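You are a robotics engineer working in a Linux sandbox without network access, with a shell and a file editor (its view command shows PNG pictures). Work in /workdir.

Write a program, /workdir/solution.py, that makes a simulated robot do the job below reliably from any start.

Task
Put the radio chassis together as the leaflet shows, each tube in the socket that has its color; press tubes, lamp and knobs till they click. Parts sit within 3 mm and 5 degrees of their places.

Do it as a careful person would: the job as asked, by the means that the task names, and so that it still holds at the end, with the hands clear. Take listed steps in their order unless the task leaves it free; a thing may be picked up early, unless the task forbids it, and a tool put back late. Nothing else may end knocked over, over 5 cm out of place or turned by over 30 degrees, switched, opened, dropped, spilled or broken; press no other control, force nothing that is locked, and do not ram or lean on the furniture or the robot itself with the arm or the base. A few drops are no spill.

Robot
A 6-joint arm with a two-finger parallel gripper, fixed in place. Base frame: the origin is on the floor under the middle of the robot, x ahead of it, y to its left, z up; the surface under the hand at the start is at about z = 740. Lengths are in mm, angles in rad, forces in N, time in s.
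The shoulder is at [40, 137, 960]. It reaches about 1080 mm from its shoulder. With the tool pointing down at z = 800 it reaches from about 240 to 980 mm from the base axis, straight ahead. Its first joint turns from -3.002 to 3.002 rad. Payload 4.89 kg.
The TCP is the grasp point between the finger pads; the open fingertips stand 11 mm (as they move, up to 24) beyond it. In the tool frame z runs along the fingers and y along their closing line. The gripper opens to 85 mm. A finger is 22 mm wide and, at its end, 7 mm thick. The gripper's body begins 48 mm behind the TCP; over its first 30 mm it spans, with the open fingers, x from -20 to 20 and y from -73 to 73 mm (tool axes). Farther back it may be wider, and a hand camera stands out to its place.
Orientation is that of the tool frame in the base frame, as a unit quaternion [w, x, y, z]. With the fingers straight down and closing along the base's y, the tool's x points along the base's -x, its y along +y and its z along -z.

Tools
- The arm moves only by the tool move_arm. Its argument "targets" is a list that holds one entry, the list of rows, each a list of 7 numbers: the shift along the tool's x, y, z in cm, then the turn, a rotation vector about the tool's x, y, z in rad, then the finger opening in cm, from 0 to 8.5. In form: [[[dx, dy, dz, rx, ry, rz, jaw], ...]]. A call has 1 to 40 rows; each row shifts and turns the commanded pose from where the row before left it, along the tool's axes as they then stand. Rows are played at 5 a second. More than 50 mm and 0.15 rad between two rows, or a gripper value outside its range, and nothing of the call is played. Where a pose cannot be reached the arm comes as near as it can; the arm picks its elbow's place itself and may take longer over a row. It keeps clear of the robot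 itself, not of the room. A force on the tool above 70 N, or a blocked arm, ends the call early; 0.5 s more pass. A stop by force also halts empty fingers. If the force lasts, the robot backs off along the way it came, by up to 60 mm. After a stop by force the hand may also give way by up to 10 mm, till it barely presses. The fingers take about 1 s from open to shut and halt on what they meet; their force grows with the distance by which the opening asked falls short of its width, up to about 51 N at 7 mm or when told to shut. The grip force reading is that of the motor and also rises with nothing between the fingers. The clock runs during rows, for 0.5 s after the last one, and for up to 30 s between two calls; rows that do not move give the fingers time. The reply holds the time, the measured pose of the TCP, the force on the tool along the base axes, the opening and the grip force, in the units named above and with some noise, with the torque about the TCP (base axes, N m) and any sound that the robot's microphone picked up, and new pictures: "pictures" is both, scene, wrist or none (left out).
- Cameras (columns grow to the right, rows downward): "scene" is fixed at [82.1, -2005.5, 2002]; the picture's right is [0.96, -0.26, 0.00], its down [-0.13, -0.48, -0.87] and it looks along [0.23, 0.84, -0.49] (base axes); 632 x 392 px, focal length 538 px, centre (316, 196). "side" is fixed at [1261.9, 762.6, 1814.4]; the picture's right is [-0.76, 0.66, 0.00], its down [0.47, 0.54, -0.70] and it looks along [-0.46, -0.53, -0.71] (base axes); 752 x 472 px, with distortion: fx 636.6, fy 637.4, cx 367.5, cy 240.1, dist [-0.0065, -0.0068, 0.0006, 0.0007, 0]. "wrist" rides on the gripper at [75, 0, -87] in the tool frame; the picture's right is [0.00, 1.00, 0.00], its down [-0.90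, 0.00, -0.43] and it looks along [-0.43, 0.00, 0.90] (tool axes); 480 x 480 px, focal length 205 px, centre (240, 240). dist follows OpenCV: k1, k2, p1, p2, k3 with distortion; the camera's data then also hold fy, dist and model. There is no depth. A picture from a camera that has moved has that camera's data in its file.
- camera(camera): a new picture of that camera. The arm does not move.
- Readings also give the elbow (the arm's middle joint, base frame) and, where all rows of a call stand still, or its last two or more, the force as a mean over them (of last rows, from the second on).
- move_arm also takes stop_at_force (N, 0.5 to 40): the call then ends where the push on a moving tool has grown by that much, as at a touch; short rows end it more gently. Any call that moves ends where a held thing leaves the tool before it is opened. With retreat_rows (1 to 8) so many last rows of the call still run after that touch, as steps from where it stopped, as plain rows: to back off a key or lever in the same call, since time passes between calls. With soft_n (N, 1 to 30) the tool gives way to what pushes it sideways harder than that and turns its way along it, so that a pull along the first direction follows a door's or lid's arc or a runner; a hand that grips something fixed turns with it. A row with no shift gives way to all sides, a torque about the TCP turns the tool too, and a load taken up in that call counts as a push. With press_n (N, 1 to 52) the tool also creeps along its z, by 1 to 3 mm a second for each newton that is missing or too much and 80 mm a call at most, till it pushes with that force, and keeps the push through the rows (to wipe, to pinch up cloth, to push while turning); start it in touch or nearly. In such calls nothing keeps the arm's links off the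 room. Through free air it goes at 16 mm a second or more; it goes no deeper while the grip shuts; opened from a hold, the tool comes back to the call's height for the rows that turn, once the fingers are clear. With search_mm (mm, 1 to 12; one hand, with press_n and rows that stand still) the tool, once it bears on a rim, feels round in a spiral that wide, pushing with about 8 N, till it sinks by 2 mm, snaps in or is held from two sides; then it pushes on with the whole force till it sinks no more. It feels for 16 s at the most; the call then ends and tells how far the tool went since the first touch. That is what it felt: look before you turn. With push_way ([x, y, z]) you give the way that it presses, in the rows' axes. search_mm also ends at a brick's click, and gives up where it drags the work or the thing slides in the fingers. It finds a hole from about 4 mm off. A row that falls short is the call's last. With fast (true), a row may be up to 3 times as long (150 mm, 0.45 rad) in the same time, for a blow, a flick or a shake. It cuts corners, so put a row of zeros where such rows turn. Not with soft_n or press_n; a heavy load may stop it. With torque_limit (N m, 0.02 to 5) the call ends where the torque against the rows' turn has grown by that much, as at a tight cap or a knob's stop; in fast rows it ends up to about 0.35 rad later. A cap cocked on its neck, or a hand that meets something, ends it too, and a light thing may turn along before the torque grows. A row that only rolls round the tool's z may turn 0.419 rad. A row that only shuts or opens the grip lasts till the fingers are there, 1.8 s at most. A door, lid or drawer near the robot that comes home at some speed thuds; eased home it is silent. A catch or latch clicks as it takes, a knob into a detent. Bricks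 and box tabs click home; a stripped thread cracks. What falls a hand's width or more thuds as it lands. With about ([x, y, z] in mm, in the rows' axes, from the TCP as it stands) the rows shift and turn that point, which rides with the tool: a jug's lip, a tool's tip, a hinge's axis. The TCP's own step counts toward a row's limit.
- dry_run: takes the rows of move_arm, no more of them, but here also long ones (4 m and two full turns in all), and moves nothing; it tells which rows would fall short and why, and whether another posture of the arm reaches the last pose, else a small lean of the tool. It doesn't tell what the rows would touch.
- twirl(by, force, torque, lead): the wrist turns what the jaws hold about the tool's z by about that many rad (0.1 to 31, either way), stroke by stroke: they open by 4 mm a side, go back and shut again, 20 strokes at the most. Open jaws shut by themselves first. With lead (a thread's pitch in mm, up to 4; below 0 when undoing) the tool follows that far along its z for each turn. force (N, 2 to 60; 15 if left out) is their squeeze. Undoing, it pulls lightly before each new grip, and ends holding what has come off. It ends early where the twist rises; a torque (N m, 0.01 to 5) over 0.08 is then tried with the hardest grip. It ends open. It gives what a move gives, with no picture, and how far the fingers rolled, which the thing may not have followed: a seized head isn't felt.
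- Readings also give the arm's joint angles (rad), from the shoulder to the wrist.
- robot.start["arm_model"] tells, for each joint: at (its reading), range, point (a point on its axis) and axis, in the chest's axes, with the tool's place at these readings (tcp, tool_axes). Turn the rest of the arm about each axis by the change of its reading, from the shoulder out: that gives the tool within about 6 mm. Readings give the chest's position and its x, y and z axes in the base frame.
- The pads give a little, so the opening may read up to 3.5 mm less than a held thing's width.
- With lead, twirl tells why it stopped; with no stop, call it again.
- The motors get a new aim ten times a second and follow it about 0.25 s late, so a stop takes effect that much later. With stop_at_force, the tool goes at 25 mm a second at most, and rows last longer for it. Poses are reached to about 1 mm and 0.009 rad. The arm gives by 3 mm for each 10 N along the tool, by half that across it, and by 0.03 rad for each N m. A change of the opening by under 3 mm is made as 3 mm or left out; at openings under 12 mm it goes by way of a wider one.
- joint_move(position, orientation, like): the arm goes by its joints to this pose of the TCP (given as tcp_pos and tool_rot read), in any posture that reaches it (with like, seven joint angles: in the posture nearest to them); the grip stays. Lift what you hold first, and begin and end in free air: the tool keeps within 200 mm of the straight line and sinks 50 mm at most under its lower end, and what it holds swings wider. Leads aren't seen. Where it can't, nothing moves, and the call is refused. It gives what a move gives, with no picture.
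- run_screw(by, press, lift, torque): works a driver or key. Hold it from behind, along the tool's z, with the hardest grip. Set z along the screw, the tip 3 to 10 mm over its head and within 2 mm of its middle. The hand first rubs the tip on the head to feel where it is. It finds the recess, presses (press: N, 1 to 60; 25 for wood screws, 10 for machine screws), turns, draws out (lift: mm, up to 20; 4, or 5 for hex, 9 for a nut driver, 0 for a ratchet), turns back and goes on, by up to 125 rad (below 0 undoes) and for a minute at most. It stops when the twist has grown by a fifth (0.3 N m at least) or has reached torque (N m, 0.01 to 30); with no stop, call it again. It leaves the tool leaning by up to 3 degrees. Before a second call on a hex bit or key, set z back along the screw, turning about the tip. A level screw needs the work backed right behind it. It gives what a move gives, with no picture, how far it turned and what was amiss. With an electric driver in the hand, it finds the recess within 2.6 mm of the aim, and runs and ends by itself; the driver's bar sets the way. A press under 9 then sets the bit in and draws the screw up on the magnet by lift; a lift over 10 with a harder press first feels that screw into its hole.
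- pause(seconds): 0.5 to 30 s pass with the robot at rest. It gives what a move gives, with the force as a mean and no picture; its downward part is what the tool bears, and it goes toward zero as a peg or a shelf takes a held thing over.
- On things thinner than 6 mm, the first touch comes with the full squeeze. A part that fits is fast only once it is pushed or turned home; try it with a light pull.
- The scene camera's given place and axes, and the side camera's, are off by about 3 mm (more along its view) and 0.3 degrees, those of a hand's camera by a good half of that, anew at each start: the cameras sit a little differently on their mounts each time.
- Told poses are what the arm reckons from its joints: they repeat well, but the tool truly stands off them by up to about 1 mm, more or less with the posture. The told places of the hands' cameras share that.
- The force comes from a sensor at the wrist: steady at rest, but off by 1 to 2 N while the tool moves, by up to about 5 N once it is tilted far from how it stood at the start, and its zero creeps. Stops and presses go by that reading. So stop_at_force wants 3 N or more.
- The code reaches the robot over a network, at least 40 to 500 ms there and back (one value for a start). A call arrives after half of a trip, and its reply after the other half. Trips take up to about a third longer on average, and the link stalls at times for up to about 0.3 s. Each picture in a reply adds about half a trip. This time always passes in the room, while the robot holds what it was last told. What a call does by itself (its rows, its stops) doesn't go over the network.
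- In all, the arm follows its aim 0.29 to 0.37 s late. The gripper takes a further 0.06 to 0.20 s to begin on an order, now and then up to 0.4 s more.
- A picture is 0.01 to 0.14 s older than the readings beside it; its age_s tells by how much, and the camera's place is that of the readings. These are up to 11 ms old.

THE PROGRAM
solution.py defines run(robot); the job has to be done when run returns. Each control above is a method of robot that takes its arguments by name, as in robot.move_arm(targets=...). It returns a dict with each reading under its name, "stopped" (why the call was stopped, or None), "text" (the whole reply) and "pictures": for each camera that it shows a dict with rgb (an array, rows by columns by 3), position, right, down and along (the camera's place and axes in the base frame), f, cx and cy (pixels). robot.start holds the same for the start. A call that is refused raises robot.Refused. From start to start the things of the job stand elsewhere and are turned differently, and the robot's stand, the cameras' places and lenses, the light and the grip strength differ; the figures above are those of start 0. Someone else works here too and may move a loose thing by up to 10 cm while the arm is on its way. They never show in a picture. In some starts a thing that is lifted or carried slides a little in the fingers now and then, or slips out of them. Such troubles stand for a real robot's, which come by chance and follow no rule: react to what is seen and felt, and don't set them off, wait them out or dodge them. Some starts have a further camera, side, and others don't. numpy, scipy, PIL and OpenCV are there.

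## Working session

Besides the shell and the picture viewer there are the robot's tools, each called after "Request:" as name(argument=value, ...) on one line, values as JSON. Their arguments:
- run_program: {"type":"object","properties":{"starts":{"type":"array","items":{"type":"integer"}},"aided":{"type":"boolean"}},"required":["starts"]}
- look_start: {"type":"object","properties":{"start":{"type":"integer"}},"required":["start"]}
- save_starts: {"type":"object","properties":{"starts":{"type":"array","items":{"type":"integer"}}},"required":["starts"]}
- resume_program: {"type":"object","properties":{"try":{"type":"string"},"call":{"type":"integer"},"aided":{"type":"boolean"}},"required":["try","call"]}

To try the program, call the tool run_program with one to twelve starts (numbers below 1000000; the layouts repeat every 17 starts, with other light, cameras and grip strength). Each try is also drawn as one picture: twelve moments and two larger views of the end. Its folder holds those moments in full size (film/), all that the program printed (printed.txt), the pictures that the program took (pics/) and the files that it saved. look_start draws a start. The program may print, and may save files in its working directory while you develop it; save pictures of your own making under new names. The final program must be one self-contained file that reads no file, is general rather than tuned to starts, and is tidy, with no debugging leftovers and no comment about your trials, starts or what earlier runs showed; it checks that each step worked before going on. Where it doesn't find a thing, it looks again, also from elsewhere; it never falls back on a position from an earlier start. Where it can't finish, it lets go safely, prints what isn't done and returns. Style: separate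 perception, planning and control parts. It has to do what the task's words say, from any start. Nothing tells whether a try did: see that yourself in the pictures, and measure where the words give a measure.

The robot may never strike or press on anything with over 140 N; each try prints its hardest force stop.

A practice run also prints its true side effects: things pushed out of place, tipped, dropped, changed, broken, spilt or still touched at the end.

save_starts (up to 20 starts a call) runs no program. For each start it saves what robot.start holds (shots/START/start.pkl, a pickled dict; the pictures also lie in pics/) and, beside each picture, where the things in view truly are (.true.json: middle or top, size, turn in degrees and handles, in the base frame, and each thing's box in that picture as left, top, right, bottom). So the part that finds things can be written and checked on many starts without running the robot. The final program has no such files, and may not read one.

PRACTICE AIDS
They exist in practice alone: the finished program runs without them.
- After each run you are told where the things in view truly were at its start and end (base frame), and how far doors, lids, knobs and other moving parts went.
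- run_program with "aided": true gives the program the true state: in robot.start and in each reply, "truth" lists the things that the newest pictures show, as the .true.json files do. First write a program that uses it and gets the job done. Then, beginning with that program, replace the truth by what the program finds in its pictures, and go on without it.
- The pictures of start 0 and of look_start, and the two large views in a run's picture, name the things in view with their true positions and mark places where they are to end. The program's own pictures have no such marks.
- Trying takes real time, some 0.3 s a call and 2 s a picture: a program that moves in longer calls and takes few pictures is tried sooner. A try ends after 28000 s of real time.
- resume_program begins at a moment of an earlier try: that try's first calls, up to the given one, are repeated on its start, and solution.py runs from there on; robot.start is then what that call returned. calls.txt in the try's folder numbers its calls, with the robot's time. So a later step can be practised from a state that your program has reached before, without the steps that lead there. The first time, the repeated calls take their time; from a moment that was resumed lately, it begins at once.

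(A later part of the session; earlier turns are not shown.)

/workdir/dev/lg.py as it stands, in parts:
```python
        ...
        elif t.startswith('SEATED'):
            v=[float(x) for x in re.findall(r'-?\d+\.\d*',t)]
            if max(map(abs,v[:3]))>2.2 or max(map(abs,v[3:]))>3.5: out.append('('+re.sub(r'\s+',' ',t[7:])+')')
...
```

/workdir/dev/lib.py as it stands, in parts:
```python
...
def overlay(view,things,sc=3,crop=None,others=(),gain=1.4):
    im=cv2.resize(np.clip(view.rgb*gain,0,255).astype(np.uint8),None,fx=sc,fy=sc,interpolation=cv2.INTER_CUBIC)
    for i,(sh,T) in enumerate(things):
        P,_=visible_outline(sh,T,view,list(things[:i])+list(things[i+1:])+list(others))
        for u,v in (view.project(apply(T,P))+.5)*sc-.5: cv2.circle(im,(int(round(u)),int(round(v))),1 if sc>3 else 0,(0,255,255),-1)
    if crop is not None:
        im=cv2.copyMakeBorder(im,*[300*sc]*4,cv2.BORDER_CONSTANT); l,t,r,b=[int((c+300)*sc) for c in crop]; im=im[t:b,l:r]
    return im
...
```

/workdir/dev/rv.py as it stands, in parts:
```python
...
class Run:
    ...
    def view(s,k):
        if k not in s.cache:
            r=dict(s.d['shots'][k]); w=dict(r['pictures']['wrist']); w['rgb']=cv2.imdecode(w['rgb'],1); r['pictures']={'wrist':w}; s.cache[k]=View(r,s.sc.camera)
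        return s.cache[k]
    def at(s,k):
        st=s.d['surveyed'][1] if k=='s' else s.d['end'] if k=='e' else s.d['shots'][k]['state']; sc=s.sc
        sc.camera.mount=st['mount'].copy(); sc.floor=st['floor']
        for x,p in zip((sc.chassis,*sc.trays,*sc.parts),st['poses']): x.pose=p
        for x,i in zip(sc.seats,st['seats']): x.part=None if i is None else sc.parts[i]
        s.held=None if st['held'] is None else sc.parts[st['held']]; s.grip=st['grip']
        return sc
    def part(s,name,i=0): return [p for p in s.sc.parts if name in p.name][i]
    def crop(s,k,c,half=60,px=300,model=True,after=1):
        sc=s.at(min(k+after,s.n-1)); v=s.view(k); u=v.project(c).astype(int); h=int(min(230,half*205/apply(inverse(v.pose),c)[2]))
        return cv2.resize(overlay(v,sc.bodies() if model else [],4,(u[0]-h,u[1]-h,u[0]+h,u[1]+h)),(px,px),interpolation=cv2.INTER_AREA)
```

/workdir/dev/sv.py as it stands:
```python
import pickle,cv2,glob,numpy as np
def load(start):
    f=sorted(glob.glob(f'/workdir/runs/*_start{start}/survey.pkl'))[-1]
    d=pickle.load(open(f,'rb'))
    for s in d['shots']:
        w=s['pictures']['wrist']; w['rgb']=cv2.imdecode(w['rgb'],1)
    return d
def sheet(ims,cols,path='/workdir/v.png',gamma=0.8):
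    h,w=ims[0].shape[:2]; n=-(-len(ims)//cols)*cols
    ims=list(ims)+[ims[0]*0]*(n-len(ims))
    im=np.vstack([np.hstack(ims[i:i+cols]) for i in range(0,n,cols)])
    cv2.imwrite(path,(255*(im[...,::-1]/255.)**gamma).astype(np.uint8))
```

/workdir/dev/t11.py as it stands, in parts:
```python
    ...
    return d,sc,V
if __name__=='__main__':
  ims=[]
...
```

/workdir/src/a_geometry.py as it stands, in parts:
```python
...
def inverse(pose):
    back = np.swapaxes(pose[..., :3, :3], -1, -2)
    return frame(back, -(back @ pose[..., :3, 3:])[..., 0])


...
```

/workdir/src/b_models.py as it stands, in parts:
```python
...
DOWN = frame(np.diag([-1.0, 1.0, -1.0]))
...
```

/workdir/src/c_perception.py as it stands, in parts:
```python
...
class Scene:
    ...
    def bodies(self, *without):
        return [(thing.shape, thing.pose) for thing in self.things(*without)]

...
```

```bash
cd /workdir/dev && cat lib.py && cat > t30.py <<'E'
from rv import *
R=Run(207)
ims=[]
for k,half in ((95,70),(97,70),(99,70),(100,70),(102,70),(105,70),(106,70),(108,70)):
    sc=R.at(k+1); p=R.part('speaker'); c=p.middle if p.pose is not None else np.array([602,-163,763.])
    ims.append(R.crop(k,c,half,380))
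cv2.imwrite('/workdir/v.png',np.vstack([np.hstack(ims[:4]),np.hstack(ims[4:])])[...,::-1])
E
python t30.py
```

```text
import glob,sys,pickle,time
sys.path.insert(0,'/workdir/dev')
for f in sorted(glob.glob('/workdir/src/[a-z]_*.py')): exec(compile(open(f).read(),f,'exec'))
from sv import load,sheet
np.set_printoptions(suppress=True,linewidth=170,precision=2)
STARTS=[102,103,104,122]+list(range(106,119))
def views_of(s):
    d=load(s); st=dict(d['start']); 
    w=dict(d['shots'][0]['pictures']['wrist']); T=frame(np.transpose(st['arm_model']['tool_axes']),st['tcp_pos'])@frame([[0,-0.9025,-0.4307],[1,0,0],[0,-0.4307,0.9025]],[75,0,-87.4])
    w.update(right=T[:3,0],down=T[:3,1],along=T[:3,2],position=T[:3,3]); st['pictures']={'wrist':w}
    cam=Camera(st); return d,cam,[View(r,cam) for r in d['shots']]
def overlay(view,things,sc=3,crop=None,others=(),gain=1.4):
    im=cv2.resize(np.clip(view.rgb*gain,0,255).astype(np.uint8),None,fx=sc,fy=sc,interpolation=cv2.INTER_CUBIC)
    for i,(sh,T) in enumerate(things):
        P,_=visible_outline(sh,T,view,list(things[:i])+list(things[i+1:])+list(others))
        for u,v in (view.project(apply(T,P))+.5)*sc-.5: cv2.circle(im,(int(round(u)),int(round(v))),1 if sc>3 else 0,(0,255,255),-1)
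    if crop is not None:
        im=cv2.copyMakeBorder(im,*[300*sc]*4,cv2.BORDER_CONSTANT); l,t,r,b=[int((c+300)*sc) for c in crop]; im=im[t:b,l:r]
    return im
def closeups(views,things,c,n=4,half=55,px=260,others=()):
    vs=sorted([v for v in views if v.sees(c[None],[])[0] and v.frames(v.project(c),25)],key=lambda v:length(v.pose[:3,3]-c))[:n]; out=[]
    for v in vs:
        u=v.project(c); h=int(min(200,half*205/apply(inverse(v.pose),c)[2])); u=u.astype(int)
        out.append(cv2.resize(overlay(v,things,4,(u[0]-h,u[1]-h,u[0]+h,u[1]+h),others),(px,px),interpolation=cv2.INTER_AREA))
    return out+[np.zeros((px,px,3),np.uint8)]*(n-len(out))
```

View /workdir/v.png

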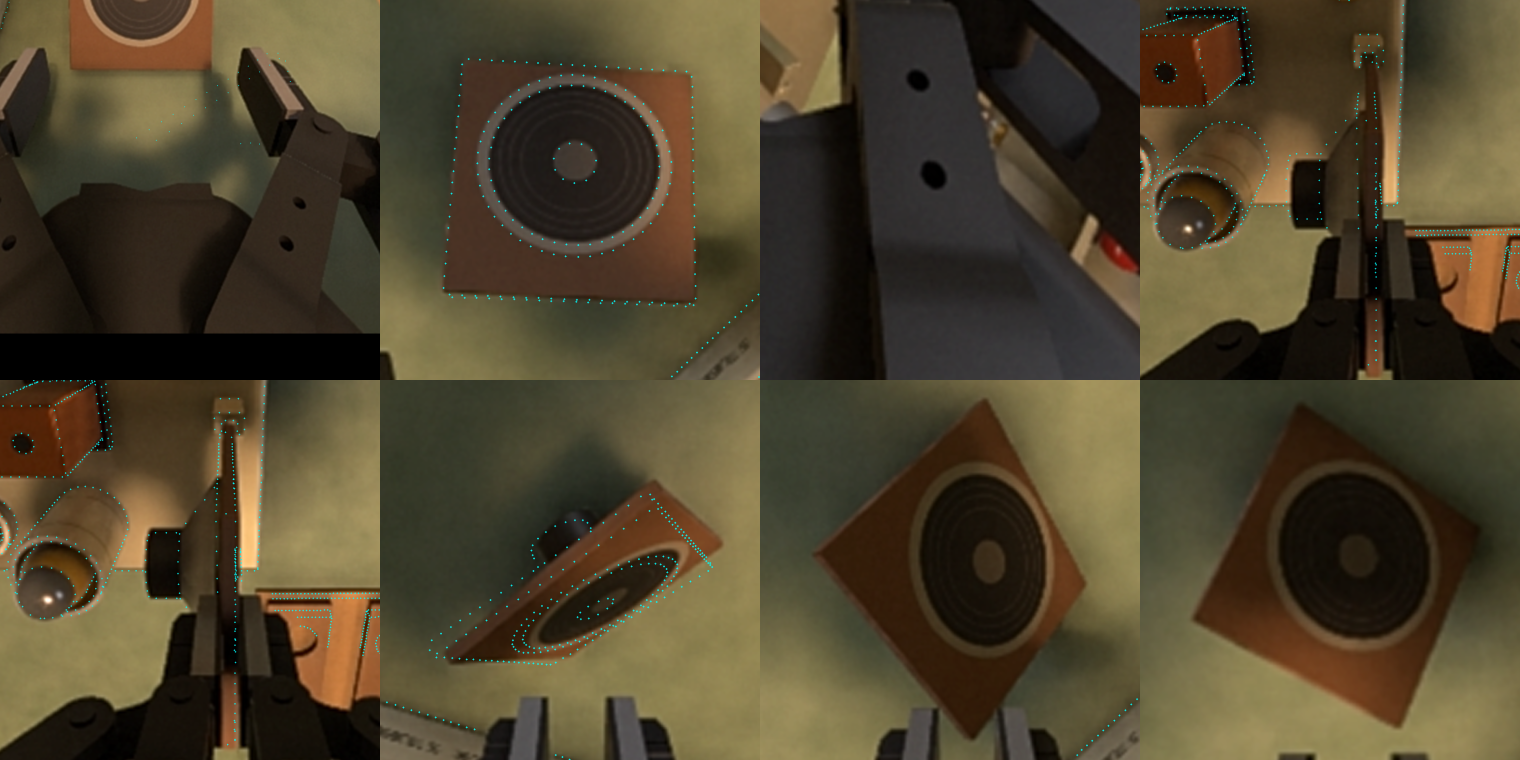

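```bash
cd /workdir && for s in 212 209 213; do echo == $s; awk '/PLAN speaker/{f=1} /SEATED speaker/{print; f=0} f' runs/013_start$s/log.txt | cut -c1-170; done; cd dev; cat > t30.py <<'E'
from rv import *
R=Run(207)
ims=[]
for k in (100,101,102,104):
    sc=R.at(k+1); v=R.view(k); p=R.part('speaker'); p.pose=v.tool@inverse(R.grip) if R.grip is not None else p.pose
    ims.append(overlay(v,sc.bodies(),7,(205,165,265,300),gain=2))
cv2.imwrite('/workdir/v.png',np.hstack(ims)[...,::-1])
E
python t30.py
```

```text
== 212
PLAN speaker [ 736.3 -247.   786.9] tilt 1.6 az -18 yaw 0.1 lean 2>0 seat cost 0.1 open 21 w 5
    #343 t1475 [ 736.7 -249.2  886.5] e[-0.  -0.1 -0.3] r0.002 F[ 0.14 -0.86 -0.72] w20.5 g0.1  
    #344 t1483 [ 726.  -248.   885.4] e[-0.1 -0.2  0.2] r0.008 F[-0.01 -0.89 -0.73] w20.5 g0.0 pictures 
    view 131
  watch 
  track speaker True 0.73 n546 foot [-0.   0.   0.1] deg [-0.  -0.  -0.1]
    #345 t1488 [ 725.2 -248.1  840.4] e[ 0.4 -0.7  0.1] r0.007 F[-0.15 -0.95 -0.73] w20.5 g0.1 stop_at_force 
    #346 t1490 [ 725.1 -248.1  840.5] e[ 0.3 -0.7  0.2] r0.005 F[-0.79 -0.84 -0.45] w4.8 g43.3  
    #347 t1493 [ 725.  -248.1  875.4] e[ 0.2 -0.7  0.1] r0.007 F[-0.1 -0.5 -1.8] w4.8 g43.1  
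    #348 t1498 [778.7  96.9 921. ] e[ 0.2 -0.7  0.1] r0.005 F[-0.04 -0.72 -1.46] w4.8 g43.4 pictures 
    view 132
  held speaker 0.66 n83 foot [ 0. -0. -0.] deg [-0.  0. -0.]
  chassis 0.57 n500 foot [0. 0. 0.] deg [-0. -0. -0.]
    #349 t1501 [778.7  96.8 909.7] e[ 0.2 -0.1 -0.3] r0.006 F[ 0.19 -0.99 -1.44] w4.8 g43.4  
    #350 t1507 [778.8  96.4 874.6] e[ 0.3 -0.5  4. ] r0.010 F[ 0.1 -1.1 -0.4] w4.8 g43.3 stop_at_force stopped in row 27: the force on the tool changed by as much as was 
  TOUCH speaker [ 0.34 -0.5  -1.  ]
  PRESSED speaker [ 0.34 -0.5  -1.  ] clicks 0 F [-0.09 -0.11  1.04]
    #351 t1509 [778.8  96.6 874.7] e[0.  0.2 0.1] r0.010 F[-0.01 -1.1  -0.42] w14.0 g0.0  
    #352 t1512 [778.8  96.8 919.7] e[-0.1  0.8  0.1] r0.010 F[-0.1  -0.59 -0.93] w14.0 g0.0 pictures 
    view 133
  track speaker True 0.52 n117 foot [ 0.3 -0.4 -0.1] deg [ 0.  -0.  -0.2]
  SEATED speaker foot [ 0.3 -0.4 -0.1] deg [ 0.   0.  -0.2]
== 209
PLAN speaker [ 836.3 -296.5  787.7] tilt 1.5 az -16 yaw 0.1 lean 1>0 seat cost 0.1 open 21 w 5
    #277 t1050 [ 836.9 -296.3  892.1] e[ 0.4 -0.1 -0.4] r0.003 F[0.49 0.52 0.43] w20.7 g0.1  
    #278 t1055 [ 825.8 -297.5  885.5] e[-0.  -0.3 -0.5] r0.003 F[0.18 0.23 0.12] w20.7 g0.0 pictures 
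    view 101
  watch 
  track speaker True 0.70 n529 foot [-0.  0.  0.] deg [-0.   0.  -0.1]
    #279 t1060 [ 825.1 -297.2  840.9] e[ 0.4 -0.4 -0.1] r0.003 F[0.21 0.32 0.38] w20.7 g0.1 stop_at_force 
    #280 t1062 [ 825.  -297.1  841. ] e[ 0.3 -0.3  0. ] r0.001 F[-0.09  0.38  0.53] w4.7 g43.8  
    #281 t1064 [ 825.1 -296.8  875.3] e[ 0.4  0.  -0.7] r0.003 F[ 0.2  0.8 -1.1] w4.7 g43.5  
    #282 t1069 [880.7  42.5 921.3] e[-0.3 -0.1  0.2] r0.002 F[ 0.53  0.31 -1.03] w4.7 g43.7 pictures 
    view 102
  held speaker 0.67 n66 foot [0.  0.1 0. ] deg [-0.   0.  -0.1]
  chassis 0.58 n492 foot [ 0.3 -0.   0.1] deg [-0. -0. -0.]
    #283 t1071 [881.7  42.9 910.3] e[0.3 0.6 0.2] r0.003 F[ 0.32  0.31 -1.  ] w4.7 g43.3  
    #284 t1077 [881.5  42.  875.1] e[ 0.1 -0.3  4.4] r0.002 F[0.  0.1 0.6] w4.7 g43.1 stop_at_force stopped in row 27: the force on the tool changed by as much as was ask
  TOUCH speaker [ 0.09 -0.29 -0.61]
  PRESSED speaker [ 0.09 -0.29 -0.61] clicks 0 F [-0.32 -0.21  1.6 ]
    #285 t1079 [881.5  42.  875.1] e[0. 0. 0.] r0.000 F[0.19 0.16 0.3 ] w14.0 g0.1  
    #286 t1081 [881.3  42.1 920.4] e[-0.2  0.1  0.3] r0.000 F[ 0.39  0.46 -0.01] w14.0 g0.0 pictures 
    view 103
  track speaker True 0.44 n92 foot [ 0.2 -0.6 -0.1] deg [-0.   0.   0.2]
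  SEATED speaker foot [ 0.2 -0.6 -0.1] deg [-0.   0.   0.2]
== 213
PLAN speaker [ 836.9 -296.7  786.8] tilt 1.6 az -13 yaw 0.1 lean 2>0 seat cost 0.1 open 21 w 5
    #252 t983 [ 836.6 -297.2  891.7] e[-0.   0.1 -0.6] r0.004 F[-1.19  0.41 -0.02] w20.9 g0.1  
    #253 t988 [ 826.5 -297.7  884.5] e[-0.2 -0.4 -0.6] r0.006 F[-0.96  0.27  0.45] w20.9 g0.0 pictures 
    view 103
  watch 
  track speaker True 0.71 n530 foot [-0.  -0.   0.1] deg [-0.1 -0.  -0.1]
    #254 t993 [ 825.9 -296.8  839.3] e[ 0.5  0.1 -0.9] r0.003 F[-0.73 -0.14  0.54] w20.9 g0.1 stop_at_force 
    #255 t995 [ 825.8 -296.9  839.3] e[ 0.4  0.  -0.9] r0.004 F[-1.16 -0.31  0.65] w4.9 g46.5  
    #256 t997 [ 825.2 -297.4  873.8] e[-0.2 -0.5 -1.4] r0.003 F[-1.4  0.1 -1.1] w4.9 g46.2  
    #257 t1002 [860.4  35.8 919.8] e[-1.1 -0.3 -0.8] r0.005 F[-0.85  0.03 -0.62] w4.9 g47.1 pictures 
    view 104
  held speaker 0.74 n86 foot [-1.7  0.1  0.7] deg [-0.1 -0.5 -0.2]
  chassis 0.58 n486 foot [0.4 0.1 0.1] deg [ 0. -0. -0.]
    #258 t1004 [861.8  34.7 908.7] e[-0.1 -0.7 -0.8] r0.001 F[-0.89 -0.31 -0.59] w4.9 g46.4  
    #259 t1010 [862.1  35.1 873.6] e[ 0.2 -0.3  3.5] r0.007 F[-0.7  1.   0.8] w4.9 g46.3 stop_at_force stopped in row 27: the force on the tool changed by as much as was 
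  TOUCH speaker [ 0.2  -0.27 -1.48]
  PRESSED speaker [ 0.2  -0.27 -1.48] clicks 0 F [0.19 1.31 1.39]
    #260 t1011 [862.1  34.7 873.6] e[ 0.  -0.4  0. ] r0.010 F[-1.15  0.65  0.18] w14.0 g0.1  
    #261 t1014 [862.2  34.8 918.5] e[ 0.3 -0.4 -0.1] r0.010 F[-0.99  0.04 -0.08] w14.0 g0.1 pictures 
    view 105
  track speaker True 0.52 n110 foot [ 0.8 -0.1 -0.1] deg [-0.   0.  -0.5]
  SEATED speaker foot [ 0.8 -0.2 -0.1] deg [-0.   0.  -0.5]
```

View /workdir/v.png

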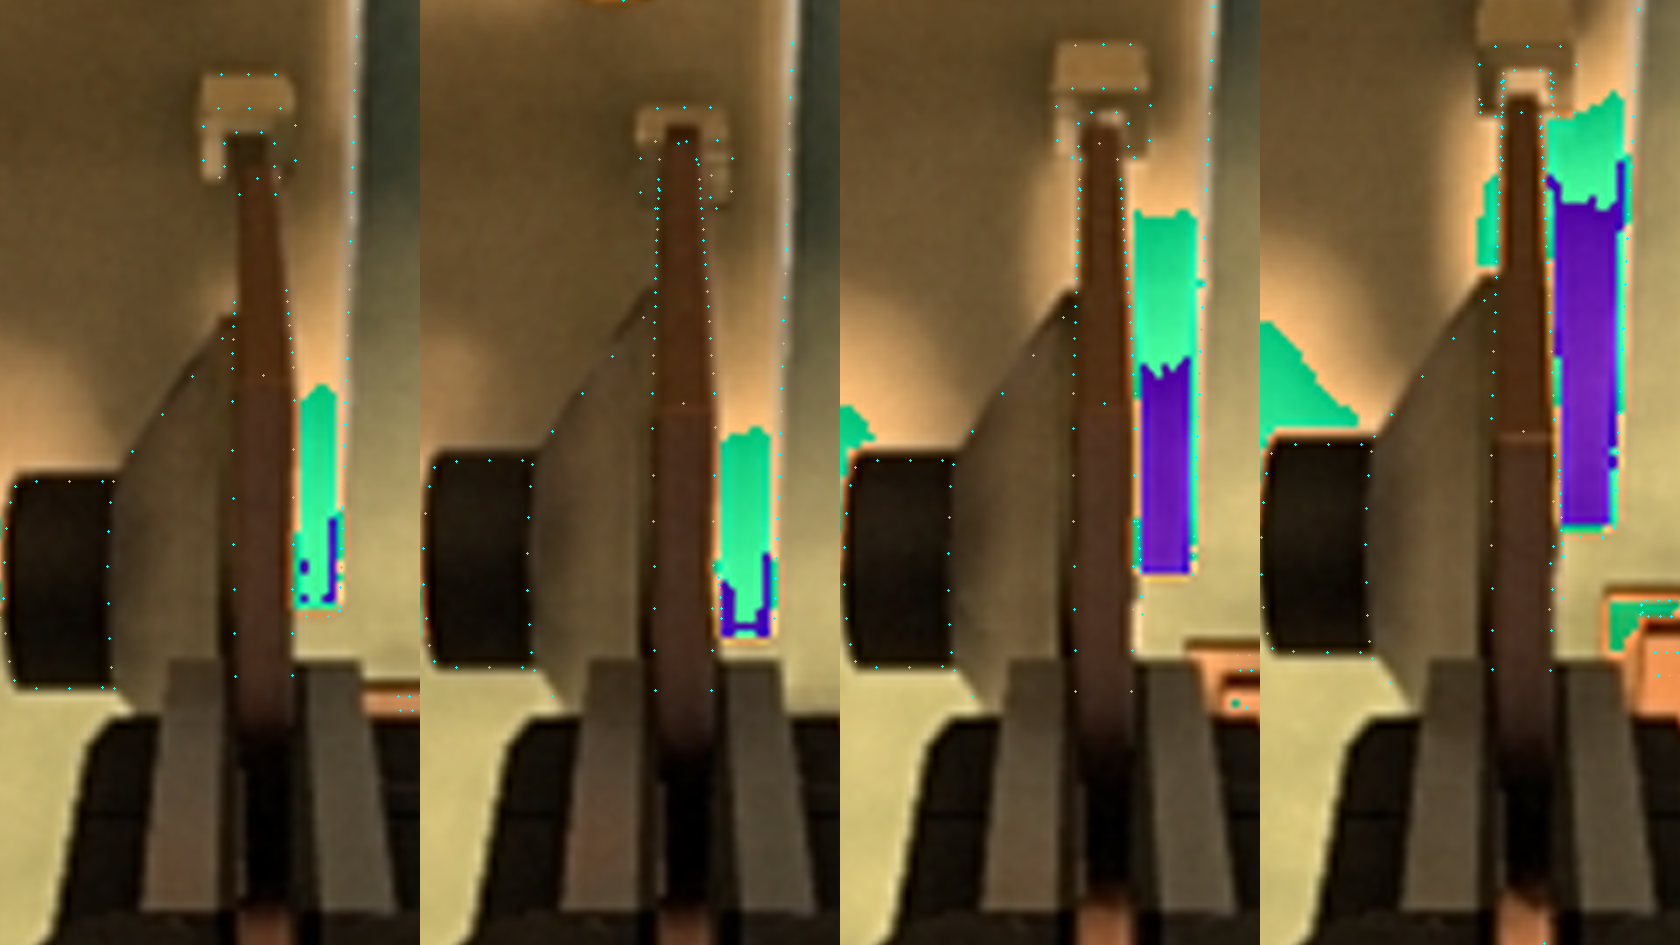

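```bash
cd /workdir && awk '/PLAN coil/{f=1} f' runs/013_start212/log.txt | head -130 | cut -c1-200; grep -h -A1 "TOUCH" runs/013*/log.txt | grep -B1 "search_mm" | grep TOUCH; grep -h FELT runs/013*/log.txt
```

```text
PLAN coil can [ 743.1 -343.8  776.4] tilt 0.0 az -145 yaw 108.6 lean 0>0 seat cost 0.0 open 44 w 28
    #49 t286 [ 743.5 -345.7  875.7] e[-0.1  0.2 -0.1] r0.001 F[ 0.2  -0.07 -0.46] w44.4 g0.0  
    #50 t289 [ 742.6 -343.7  844.5] e[-0.5  0.1 -0.2] r0.005 F[-0.04 -0.08 -0.83] w44.4 g0.1 pictures 
    view 39
  watch 
  track coil can True 0.80 n259 foot [ 0.1  0.  -0.1] deg [ 0.  -0.  -0.1]
    #51 t295 [ 742.7 -344.   799.8] e[-0.5 -0.2  0.1] r0.004 F[ 0.07 -0.18 -0.54] w44.4 g0.2 stop_at_force 
    #52 t297 [ 742.7 -343.9  800.1] e[-0.5 -0.1  0.4] r0.006 F[ 0.17 -0.13 -0.09] w28.1 g45.5  
    #53 t299 [ 742.5 -344.   834.1] e[-0.7 -0.2 -0.6] r0.006 F[ 0.4 -0.3 -1.1] w28.1 g46.2  
    #54 t305 [848.5 -64.4 856.5] e[-1.1  0.3  0.4] r0.005 F[ 0.18 -0.26 -1.04] w28.1 g45.8 pictures 
    view 40
  held coil can 0.56 n84 foot [ 7.5  0.  -1.7] deg [-0.1  6.7  0.1]
  chassis 0.67 n866 foot [0.  0.3 0.1] deg [ 0. -0. -0.]
    #55 t308 [850.8 -64.9 855.2] e[-0.2 -0.4  0. ] r0.002 F[ 0.21  0.05 -0.89] w28.1 g45.4 pictures 
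    view 41
  held coil can 0.73 n78 foot [-5.1 -0.1  0.5] deg [ 0.  -8.3 -0. ]
  chassis 0.65 n898 foot [-0.  0. -0.] deg [-0. -0. -0.]
    #56 t311 [853.3 -64.1 854.6] e[-0.3  0.4 -0.5] r0.003 F[-0.11 -0.1  -1.02] w28.1 g46.0 pictures 
    view 42
  held coil can 0.68 n78 foot [-0.1  0.   0. ] deg [-0.  -0.1  0. ]
  chassis 0.68 n876 foot [-0.1 -0.1 -0. ] deg [-0. -0. -0.]
    #57 t313 [852.9 -65.1 845.5] e[-0.6 -0.6  1.4] r0.003 F[-2.99 -0.1   2.79] w28.1 g46.2  
    #58 t316 [852.6 -64.9 837.9] e[-0.9 -0.4  9.8] r0.006 F[-2.9  0.5  0.2] w28.1 g45.9 stop_at_force stopped in row 7: the force on the tool changed by as much as was asked; the commanded pose now li
  TOUCH coil can [-0.88 -0.35  4.82]
    #59 t334 [851.2 -64.2 837.6] e[-1.4  0.7 -0.3] r0.036 F[-1.01 -0.22  6.83] w28.1 g45.7 press_n search_mm push_way the tool went since the first touch: [-1.3, 0.6, -0.2]
  FELT coil can [-2.28  0.35  4.52]
  PRESSED coil can [-2.28  0.35  4.52] clicks 0 F [ 1.98 -0.12  4.04]
    #60 t335 [851.  -64.3 837.6] e[-0.2 -0.1 -1.2] r0.004 F[-4.23  2.59  5.94] w28.1 g45.6  
    #61 t338 [852.  -65.8 851. ] e[ 0.8 -1.6 -4.1] r0.011 F[ 0.07 -0.07 -1.17] w28.1 g45.7  
    #62 t340 [854.  -66.5 851.2] e[ 0.5 -2.  -3.9] r0.008 F[-0.2   0.   -0.91] w28.1 g46.1 pictures 
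    view 43
  held coil can 0.62 n78 foot [-0. -0. -0.] deg [ 0. -0.  0.]
  chassis 0.67 n863 foot [ 0.3 -0.1  0. ] deg [ 0. -0.  0.]
    #63 t342 [854.1 -65.4 846.6] e[ 0.3 -0.8  2.5] r0.010 F[-2.6  -1.07  7.48] w28.1 g45.6  
    #64 t344 [854.2 -65.5 846.5] e[ 0.4 -0.9 18.4] r0.010 F[-0.3 -0.5  0.2] w28.1 g45.9 stop_at_force stopped in row 4: the force on the tool changed by as much as was asked; the commanded pose now li
  TOUCH coil can [ 0.37 -0.92 13.41]
    #65 t349 [852.3 -64.6 837.5] e[-1.9  0.9 -9. ] r0.004 F[-0.89 -0.08  6.34] w28.1 g46.1 press_n search_mm push_way the tool went since the first touch: [-2.6, 1.2, -9.1] stopped in row 3: it sank a
  FELT coil can [-1.53 -0.02  4.41]
  PRESSED coil can [-1.53 -0.02  4.41] clicks 0 F [ 1.71  0.99 -1.14]
    #66 t351 [852.1 -64.5 854.9] e[-0.2  0.1 -0.2] r0.000 F[ 0.03 -0.18 -1.07] w28.1 g45.8  
    #67 t354 [853.7 -65.1 854.8] e[-0.1 -0.5 -0.3] r0.006 F[ 0.03 -0.19 -1.16] w28.1 g46.3 pictures 
    view 44
  held coil can 0.66 n78 foot [-0.  0. -0.] deg [-0. -0.  0.]
  chassis 0.67 n876 foot [-0.2 -0.1 -0. ] deg [-0.  0. -0.]
    #68 t356 [853.5 -64.  845.4] e[-0.1  0.7  1.3] r0.005 F[-2.33  0.1   2.25] w28.1 g46.0  
    #69 t358 [852.9 -64.3 837.5] e[-0.7  0.4  9.4] r0.009 F[-0.2  0.1  0.1] w28.1 g45.6 stop_at_force stopped in row 8: the force on the tool changed by as much as was asked; the commanded pose now li
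  TOUCH coil can [-0.71  0.42  4.43]
    #70 t365 [849.6 -66.  837.5] e[-3.3 -1.7  0. ] r0.040 F[-2.52 -0.06  6.64] w28.1 g46.1 press_n search_mm push_way the tool went since the first touch: [-3.5, -1.7, -0.2] stopped in row 3: it sank 
  FELT coil can [-4.01 -1.28  4.43]
  PRESSED coil can [-4.01 -1.28  4.43] clicks 0 F [-0.19 -0.16  4.39]
    #71 t367 [849.5 -65.9 838.8] e[-0.1  0.1  0.1] r0.005 F[ 0.12  0.   -0.72] w28.1 g45.7  
    #72 t370 [849.5 -66.  855.3] e[-0.1  0.   0.2] r0.005 F[-0.16 -0.15 -1.28] w28.1 g45.7  
TROUBLE coil can: it does not go in
    #73 t374 [663.2 -14.6 819.1] e[ 0.3 -0.3  1.6] r0.005 F[ 0.09 -0.33 -1.16] w28.1 g45.5  
    #74 t379 [662.8 -14.8 797.7] e[-0.1 -0.5 13.2] r0.005 F[ 0.1 -0.6 -0.5] w28.1 g45.5 stop_at_force stopped in row 19: the force on the tool changed by as much as was asked; the commanded pose now l
  DOWN [-0.11 -0.53  5.16]
    #75 t381 [662.7 -14.8 797.8] e[-0.1  0.   0.1] r0.009 F[ 0.09 -0.37 -0.51] w34.7 g0.1  
    #76 t384 [663.2 -14.7 842.4] e[-1.2  0.1 -0.3] r0.009 F[-0.22 -0.27 -0.76] w34.7 g0.1 pictures 
    #77 t388 [664.5 -14.3 911.3] e[1.3 0.4 0.8] r0.000 F[-0.01 -0.25 -0.78] w34.7 g0.1 stop_at_force 
    #78 t393 [662.1 -13.8 876.3] e[1.3 0.2 0.9] r0.004 F[ 0.57 -0.32 -0.28] w34.7 g0.1 pictures 
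    view 45
    #79 t398 [661.1 -16.4 875.3] e[ 1.2  0.5 -0.1] r0.007 F[ 0.22 -0.28 -0.81] w34.7 g0.0 pictures 
    view 46
  track coil can True 0.67 n218 foot [ 2.  -0.1 -4. ] deg [-0.1 -0.3  0.8]
  watch 
  dot votes [0.79 0.68]
PLAN coil can [660.5 -14.9 771.5] tilt 0.0 az -146 yaw -179.2 lean 0>0 seat cost 0.0 open 44 w 28
    #80 t401 [661.1 -16.4 875.3] e[ 0.6  0.2 -0. ] r0.004 F[ 0.26 -0.28 -0.81] w44.9 g0.0  
    #81 t405 [660.7 -15.1 840.4] e[ 0.2 -0.2  0.6] r0.003 F[ 0.11 -0.28 -0.32] w44.9 g0.0 pictures 
    view 47
  watch 
  track coil can True 0.76 n304 foot [ 0.1  0.1 -1.1] deg [-0.  -0.  -0.1]
    #82 t410 [660.5 -14.9 794.8] e[-0.1 -0.   1.1] r0.004 F[-0.03 -0.15 -0.83] w44.9 g0.1 stop_at_force 
    #83 t413 [660.5 -14.9 794.9] e[-0.1 -0.   1.2] r0.004 F[-0.1  -0.17 -0.64] w28.1 g46.3  
    #84 t415 [660.4 -14.7 829.7] e[-0.2  0.2  1. ] r0.003 F[ 0.   0.  -1.7] w28.1 g46.2  
    #85 t420 [849.3 -64.7 856.5] e[-0.3 -0.   0.3] r0.006 F[ 0.07 -0.07 -0.99] w28.1 g45.8 pictures 
    view 48
  held coil can 0.59 n78 foot [ 0.7  0.1 -1.9] deg [-0.2 -1.3 -0. ]
  chassis 0.69 n875 foot [-0.1  0.2 -0. ] deg [ 0. -0.  0.]
    #86 t422 [850.7 -65.  844.7] e[-0.6 -0.5  0.3] r0.004 F[ 0.1   0.03 -0.83] w28.1 g45.6  
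    #87 t425 [850.8 -65.  835.3] e[-0.5 -0.5  6.9] r0.004 F[ 0.6 -0.3 -0.1] w28.1 g45.7 stop_at_force stopped in row 10: the force on the tool changed by as much as was asked; the commanded pose now l
  TOUCH coil can [-0.51 -0.51  1.95]
  PRESSED coil can [-0.51 -0.51  1.95] clicks 0 F [ 0.5  -0.33  0.73]
    #88 t427 [850.7 -65.  835.3] e[-0.1  0.   0. ] r0.000 F[ 0.1  -0.11 -0.51] w34.7 g0.1  
    #89 t430 [851.8 -64.2 880.1] e[ 0.1  0.8 -0.2] r0.000 F[ 0.02 -0.31 -0.59] w34.7 g0.0 pictures 
    view 49
  track coil can True 0.71 n76 foot [-0.3 -0.4 -0.1] deg [ 0.   0.  -0.1]
  SEATED coil can foot [-0.3 -0.4 -0.1] deg [ 0.   0.  -0.1]
    #90 t436 [ 525.9 -463.4  876.3] e[ 0.3 -0.4  0.7] r0.003 F[ 0.48 -0.21 -0.82] w34.7 g0.1 pictures 
    view 50
    #91 t442 [ 532.4 -455.1  876.5] e[-0.3 -0.7  0.9] r0.007 F[-0.17 -0.3  -0.27] w34.7 g0.0 pictures 
    view 51
  track coil can True 0.67 n188 foot [-0.5  0.5  0.9] deg [-0.1 -2.1  0.8]
  watch 
  dot votes []
    #92 t448 [ 527.6 -480.2  873.5] e[ 3.8 19.6  3.3] r1.231 F[ 0.1  0.  -0.3] w34.7 g0.0 pictures 
    #93 t454 [ 524.1 -499.7  870.6] e[0.3 0.1 0.4] r0.006 F[ 0.71 -0.62 -0.67] w34.7 g0.0 pictures 
    view 52
  dot votes [0.47]
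PLAN coil can [ 534.2 -462.5  753.8] tilt 90.4 az -106 yaw 3.9 lean 60>30 seat cost 2.3 open 44 w 28
    #94 t457 [ 524.1 -499.8  870.6] e[ 0.1 -0.   0.2] r0.003 F[ 0.76 -0.65 -0.64] w43.7 g0.1  
    #95 t463 [ 517.5 -518.6  869.6] e[ 3.8 10.7 83.9] r1.130 F[ 0.7 -0.8 -1.2] w43.7 g0.0 pictures 
    #96 t470 [ 514.2 -529.1  786.2] e[0.5 0.2 0.5] r0.004 F[ 0.8  -0.67 -1.09] w43.7 g0.0 pictures 
    view 53
  watch 
  track coil can True 0.66 n276 foot [ 0.5 -0.2 -0.2] deg [-0.3  1.6 -0.9]
    #97 t475 [ 525.1 -491.9  763.3] e[ 0.  -0.1 -0.8] r0.005 F[ 0.72 -0.79 -0.92] w43.7 g0.1 stop_at_force 
    #98 t477 [ 525.1 -492.   763.4] e[ 0.  -0.2 -0.7] r0.004 F[ 0.74 -0.93 -0.71] w28.1 g45.3  
    #99 t480 [ 526.2 -492.3  798.3] e[ 1.1 -0.5 -0.8] r0.006 F[ 0.8 -0.8 -1.8] w28.1 g45.7  
    #100 t486 [ 691.5 -206.6  905.2] e[-151.8 -262.3   41.7] r1.045 F[ 0.2 -0.9 -1. ] w28.1 g45.5 pictures 
    #101 t492 [844.7  55.4 861.9] e[ 1.4 -0.3 -1.6] r0.003 F[ 0.85 -0.66 -1.54] w28.1 g45.3 pictures 
    view 54
  held coil can 0.67 n62 foot [14.  -0.1 -2.6] deg [-0.1 16.  -0.1]
  chassis 0.56 n988 foot [ 0.2 -0.1 -0. ] deg [-0.  0. -0.]
    #102 t496 [839.9  55.9 866.8] e[ 0.6  0.  -0.2] r0.002 F[ 0.51 -0.56 -2.18] w28.1 g46.0 pictures 
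    view 55
  held coil can 0.65 n61 foot [ 1.7 -0.2 -1.5] deg [-0.   6.1 -0.2]
  chassis 0.56 n862 foot [ 0.1  0.1 -0. ] deg [ 0. -0.  0.]
    #103 t499 [835.3  55.8 864.9] e[ 0.5 -0.4 -0.6] r0.004 F[ 1.02 -0.47 -1.86] w28.1 g46.1 pictures 
    view 56
  held coil can 0.64 n62 foot [ 0.1 -0.   0. ] deg [ 0. -0. -0.]
  chassis 0.55 n802 foot [ 0.1 -0.2 -0.1] deg [-0.  0.  0.]
    #104 t501 [835.3  55.9 854.6] e[ 0.3 -0.1  0.2] r0.004 F[ 0.84 -0.44 -2.15] w28.1 g45.7  
    #105 t504 [835.   56.1 842.1] e[0.  0.1 3.7] r0.006 F[ 0.6 -0.7 -1.1] w28.1 g45.7 stop_at_force stopped in row 12: the force on the tool changed by as much as was asked; the commanded pose now lie
  TOUCH coil can [ 0.02  0.06 -1.28]
  PRESSED coil can [ 0.02  0.06 -1.28] clicks 0 F [-0.24 -0.26  1.05]
    #106 t507 [835.   56.1 842.1] e[0. 0. 0.] r0.003 F[ 0.7  -0.75 -1.54] w34.7 g0.1  
    #107 t509 [799.9  57.  869.9] e[ 0.5 -0.2  0.3] r0.003 F[ 0.95 -0.56 -1.75] w34.7 g0.1 pictures 
    view 57
  track coil can False 0.14 n54 foot [ 0.   0.6 -0. ] deg [ 0.   0.  -1.9]
  TOUCH capacitor [0.19 0.05 8.46]
  TOUCH black tube [-0.77  0.16  6.07]
  TOUCH lamp [-0.25  0.37  6.28]
  TOUCH speaker [-0.4  -0.27 28.33]
  TOUCH speaker [ 0.66 -0.49 26.68]
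  TOUCH speaker [ 0.41  0.37 27.37]
  TOUCH green tube [ 0.24 -0.97  4.54]
  TOUCH capacitor [-0.42  0.09  9.11]
  TOUCH coil can [-0.88 -0.35  4.82]
  TOUCH coil can [ 0.37 -0.92 13.41]
  TOUCH coil can [-0.71  0.42  4.43]
  TOUCH white tube [-0.11  0.75  4.81]
  TOUCH black tube [-0.17  0.48  4.77]
  TOUCH green tube [-0.66 -0.06  5.66]
  TOUCH lamp [ 0.05 -0.03  8.03]
  TOUCH small knob [0.08 0.1  6.33]
  FELT capacitor [-1.91 -1.05 -0.84]
  FELT black tube [1.33 0.76 1.47]
  FELT lamp [ 0.95 -0.13  0.08]
  FELT speaker [ 1.4   4.23 23.53]
  FELT speaker [ 0.76  2.91 23.48]
  FELT speaker [ 0.81 -4.53 24.47]
  FELT green tube [-0.46  4.13 -0.06]
  FELT capacitor [-1.42  1.39 -0.39]
  FELT coil can [-2.28  0.35  4.52]
  FELT coil can [-1.53 -0.02  4.41]
  FELT coil can [-4.01 -1.28  4.43]
  FELT white tube [-3.01 -0.35 -0.09]
  FELT black tube [-2.77 -1.02  0.77]
  FELT green tube [ 0.74 -0.46 -0.14]
  FELT lamp [1.15 0.27 1.53]
  FELT small knob [ 1.48 -0.3  -0.47]
```

```bash
cd /workdir && awk '/view 57/{f=1} f' runs/013_start212/log.txt | head -40 | cut -c1-200; cd dev; sed -i 's/np.clip(view.rgb\*gain,0,255)/np.clip(view.rgb*float(gain),0,255)/' lib.py; cat > t30.py <<'E'
from rv import *
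R=Run(212)
ims=[]
for k in (40,41,42,44,48,54,55,56):
    sc=R.at(k); held=R.held; sc=R.at(k+1); v=R.view(k); 
    g=R.grip if R.grip is not None else None
    held.pose=v.tool@inverse(g)
    ims.append(cv2.resize(overlay(v,sc.bodies(),4,(185,190,295,340),gain=1.6),(385,525)))
cv2.imwrite('/workdir/v.png',np.vstack([np.hstack(ims[:4]),np.hstack(ims[4:])])[...,::-1])
E
python t30.py
```

```text
    view 57
  track coil can False 0.14 n54 foot [ 0.   0.6 -0. ] deg [ 0.   0.  -1.9]
    #108 t516 [855.3  55.9 910.2] e[-0.3 -0.4 -0.4] r0.002 F[-0.12 -0.7  -0.57] w34.7 g0.1 pictures 
    view 58
    #109 t521 [854.6  53.7 910. ] e[-0.3  0.3 -0.6] r0.003 F[ 0.19 -0.33 -0.3 ] w34.7 g0.1 pictures 
    view 59
  track coil can False 0.14 n199 foot [-0.4  0.4 -0.6] deg [0.  0.  0.6]
    #110 t527 [854.5  58.7 908.9] e[-0.6 -0.3 -0.2] r0.003 F[-0.36 -0.21 -0.63] w34.7 g0.0 pictures 
    view 60
    #111 t533 [836.1  83.  905.6] e[-0.1  0.2  0.2] r0.005 F[ 0.13 -0.39 -0.79] w34.7 g0.1 pictures 
    view 61
    #112 t538 [849.6  54.1 909.2] e[ 0.1 -0.2  0.1] r0.003 F[-0.05 -0.51 -0.71] w34.7 g0.1 pictures 
    view 62
    #113 t544 [841.4  24.5 905.8] e[-0.1 -0.5  0.4] r0.003 F[ 0.14 -0.7  -0.81] w34.7 g0.0 pictures 
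    view 63
    #114 t549 [856.9  53.  909.1] e[0.2 0.5 0. ] r0.003 F[-0.13 -0.51 -0.57] w34.7 g0.1 pictures 
    view 64
  found coil can 0.88 [818.6  56.9 800. ] tilt 100.5 az 153 yaw -2.6
  track coil can True 0.64 n436 foot [-0. -0.  0.] deg [-0.  -0.1 -0. ]
    #115 t556 [820.5  57.8 900.2] e[-0.1 -0.1  0.4] r0.005 F[ 0.16 -0.51 -0.62] w34.7 g0.1 pictures 
    view 65
    #116 t562 [819.9  55.3 900. ] e[-0.1  0.3  0.2] r0.006 F[ 0.14 -0.57 -0.35] w34.7 g0.0 pictures 
    view 66
  track coil can True 0.68 n177 foot [ 0.   0.3 -0.7] deg [-0.4  1.9  0.3]
  watch 
TROUBLE coil can: it does not sit in its place
    #117 t565 [819.8  55.3 910.7] e[-0.1  0.1  0.2] r0.003 F[-0.1  -0.65 -0.73] w34.7 g0.1 stop_at_force 
    #118 t567 [819.7  55.4 900.6] e[-0.1  0.2  0.7] r0.006 F[ 0.19 -0.38 -0.38] w34.7 g0.0 pictures 
    view 67
    #119 t573 [820.3  57.7 900.2] e[-0.1 -0.4  0.3] r0.003 F[-0.16 -0.93 -0.42] w34.7 g0.1 pictures 
    view 68
  track coil can True 0.67 n178 foot [ 0.1  0.1 -0.1] deg [ 0.  -0.1  0. ]
  watch 
  dot votes []
    #120 t580 [797.7  66.9 897.4] e[-0.3  0.1  0.3] r0.005 F[ 0.56 -0.67 -0.89] w34.7 g0.1 pictures 
    view 69
  dot votes [0.17]
PLAN coil can [818.4  57.1 799.8] tilt 99.2 az 153 yaw -5.4 lean 10>0 stage cost 5.9 open 44 w 28
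    #121 t588 [797.6  66.9 897.4] e[-0.3  0.1  0.1] r0.009 F[ 0.69 -1.06 -0.77] w43.7 g0.0  
    #122 t591 [823.8  49.9 866.9] e[0.2 0.  0.3] r0.008 F[-0.06 -0.67 -0.55] w43.7 g0.1 pictures 
```

View /workdir/v.png

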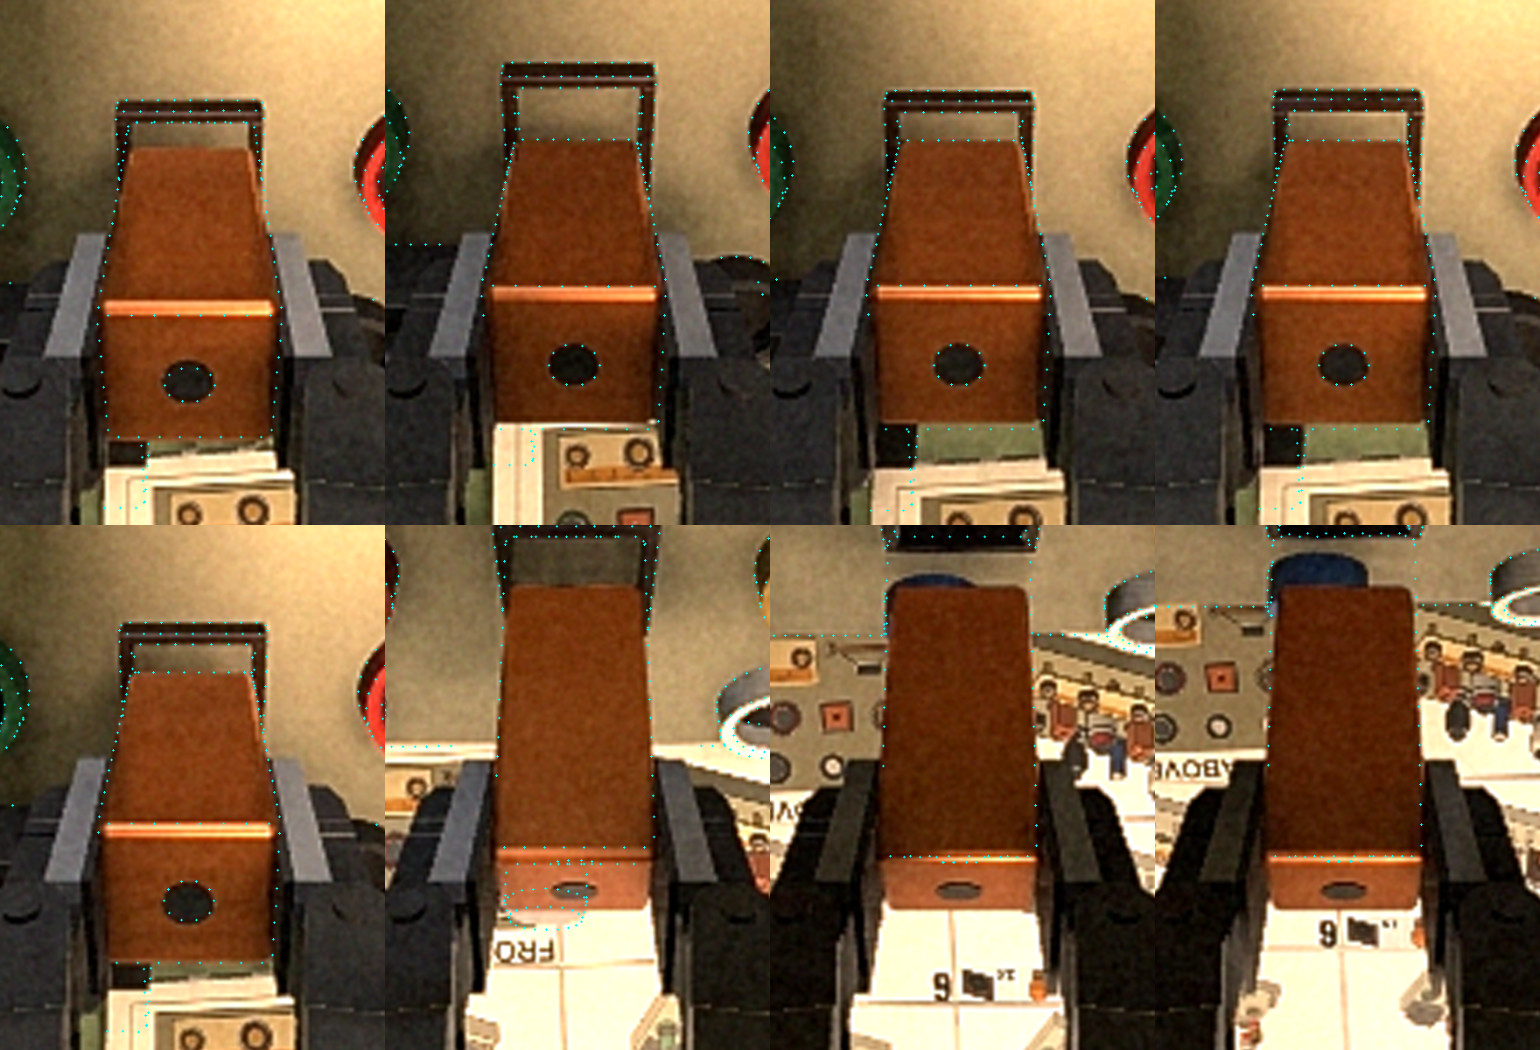

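```bash
cd /workdir/dev
cat > held.py <<'E'
"""data set of in-hand views"""
from rv import *
import re
def cases(prefixes=('011','012','013')):
    for d in sorted(sum([glob.glob(f'/workdir/runs/{p}_*/views.pkl') for p in prefixes],[])):
        name=d.split('/')[-2]; R=Run(name); L=open(R.dir+'/log.txt').read().split('\n'); first=True
        for i,l in enumerate(L):
            if l.startswith('PLAN'): first=True
            if l.startswith('  held'):
                k=int(L[i-1].split()[-1]); nxt=next((x.strip() for x in L[i+1:] if re.match(r'\s*(held|TOUCH|DOWN|TROUBLE)',x)),'')
                yield R,name,k,first,l.strip(),nxt
                first=False
if __name__=='__main__':
    n=0
    for R,name,k,first,l,nxt in cases():
        v=[float(x) for x in re.findall(r'-?\d+\.\d*',l)]; n+=1
        if max(map(abs,v[1:4]))>1.5 or max(map(abs,v[4:]))>1.5: print(name[:3],name[9:],k,'F' if first else ' ',re.sub(r'\s+',' ',l[5:]),'|',re.sub(r'\s+',' ',nxt) if not nxt.startswith('held') else '')
    print(n)
E
python held.py
```

```text
Traceback (most recent call last):
  File "/workdir/dev/held.py", line 15, in <module>
    for R,name,k,first,l,nxt in cases():
                                ~~~~~^^
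  File "/workdir/dev/held.py", line 10, in cases
    k=int(L[i-1].split()[-1]); nxt=next((x.strip() for x in L[i+1:] if re.match(r'\s*(held|TOUCH|DOWN|TROUBLE)',x)),'')
ValueError: invalid literal for int() with base 10: '0.]'
```

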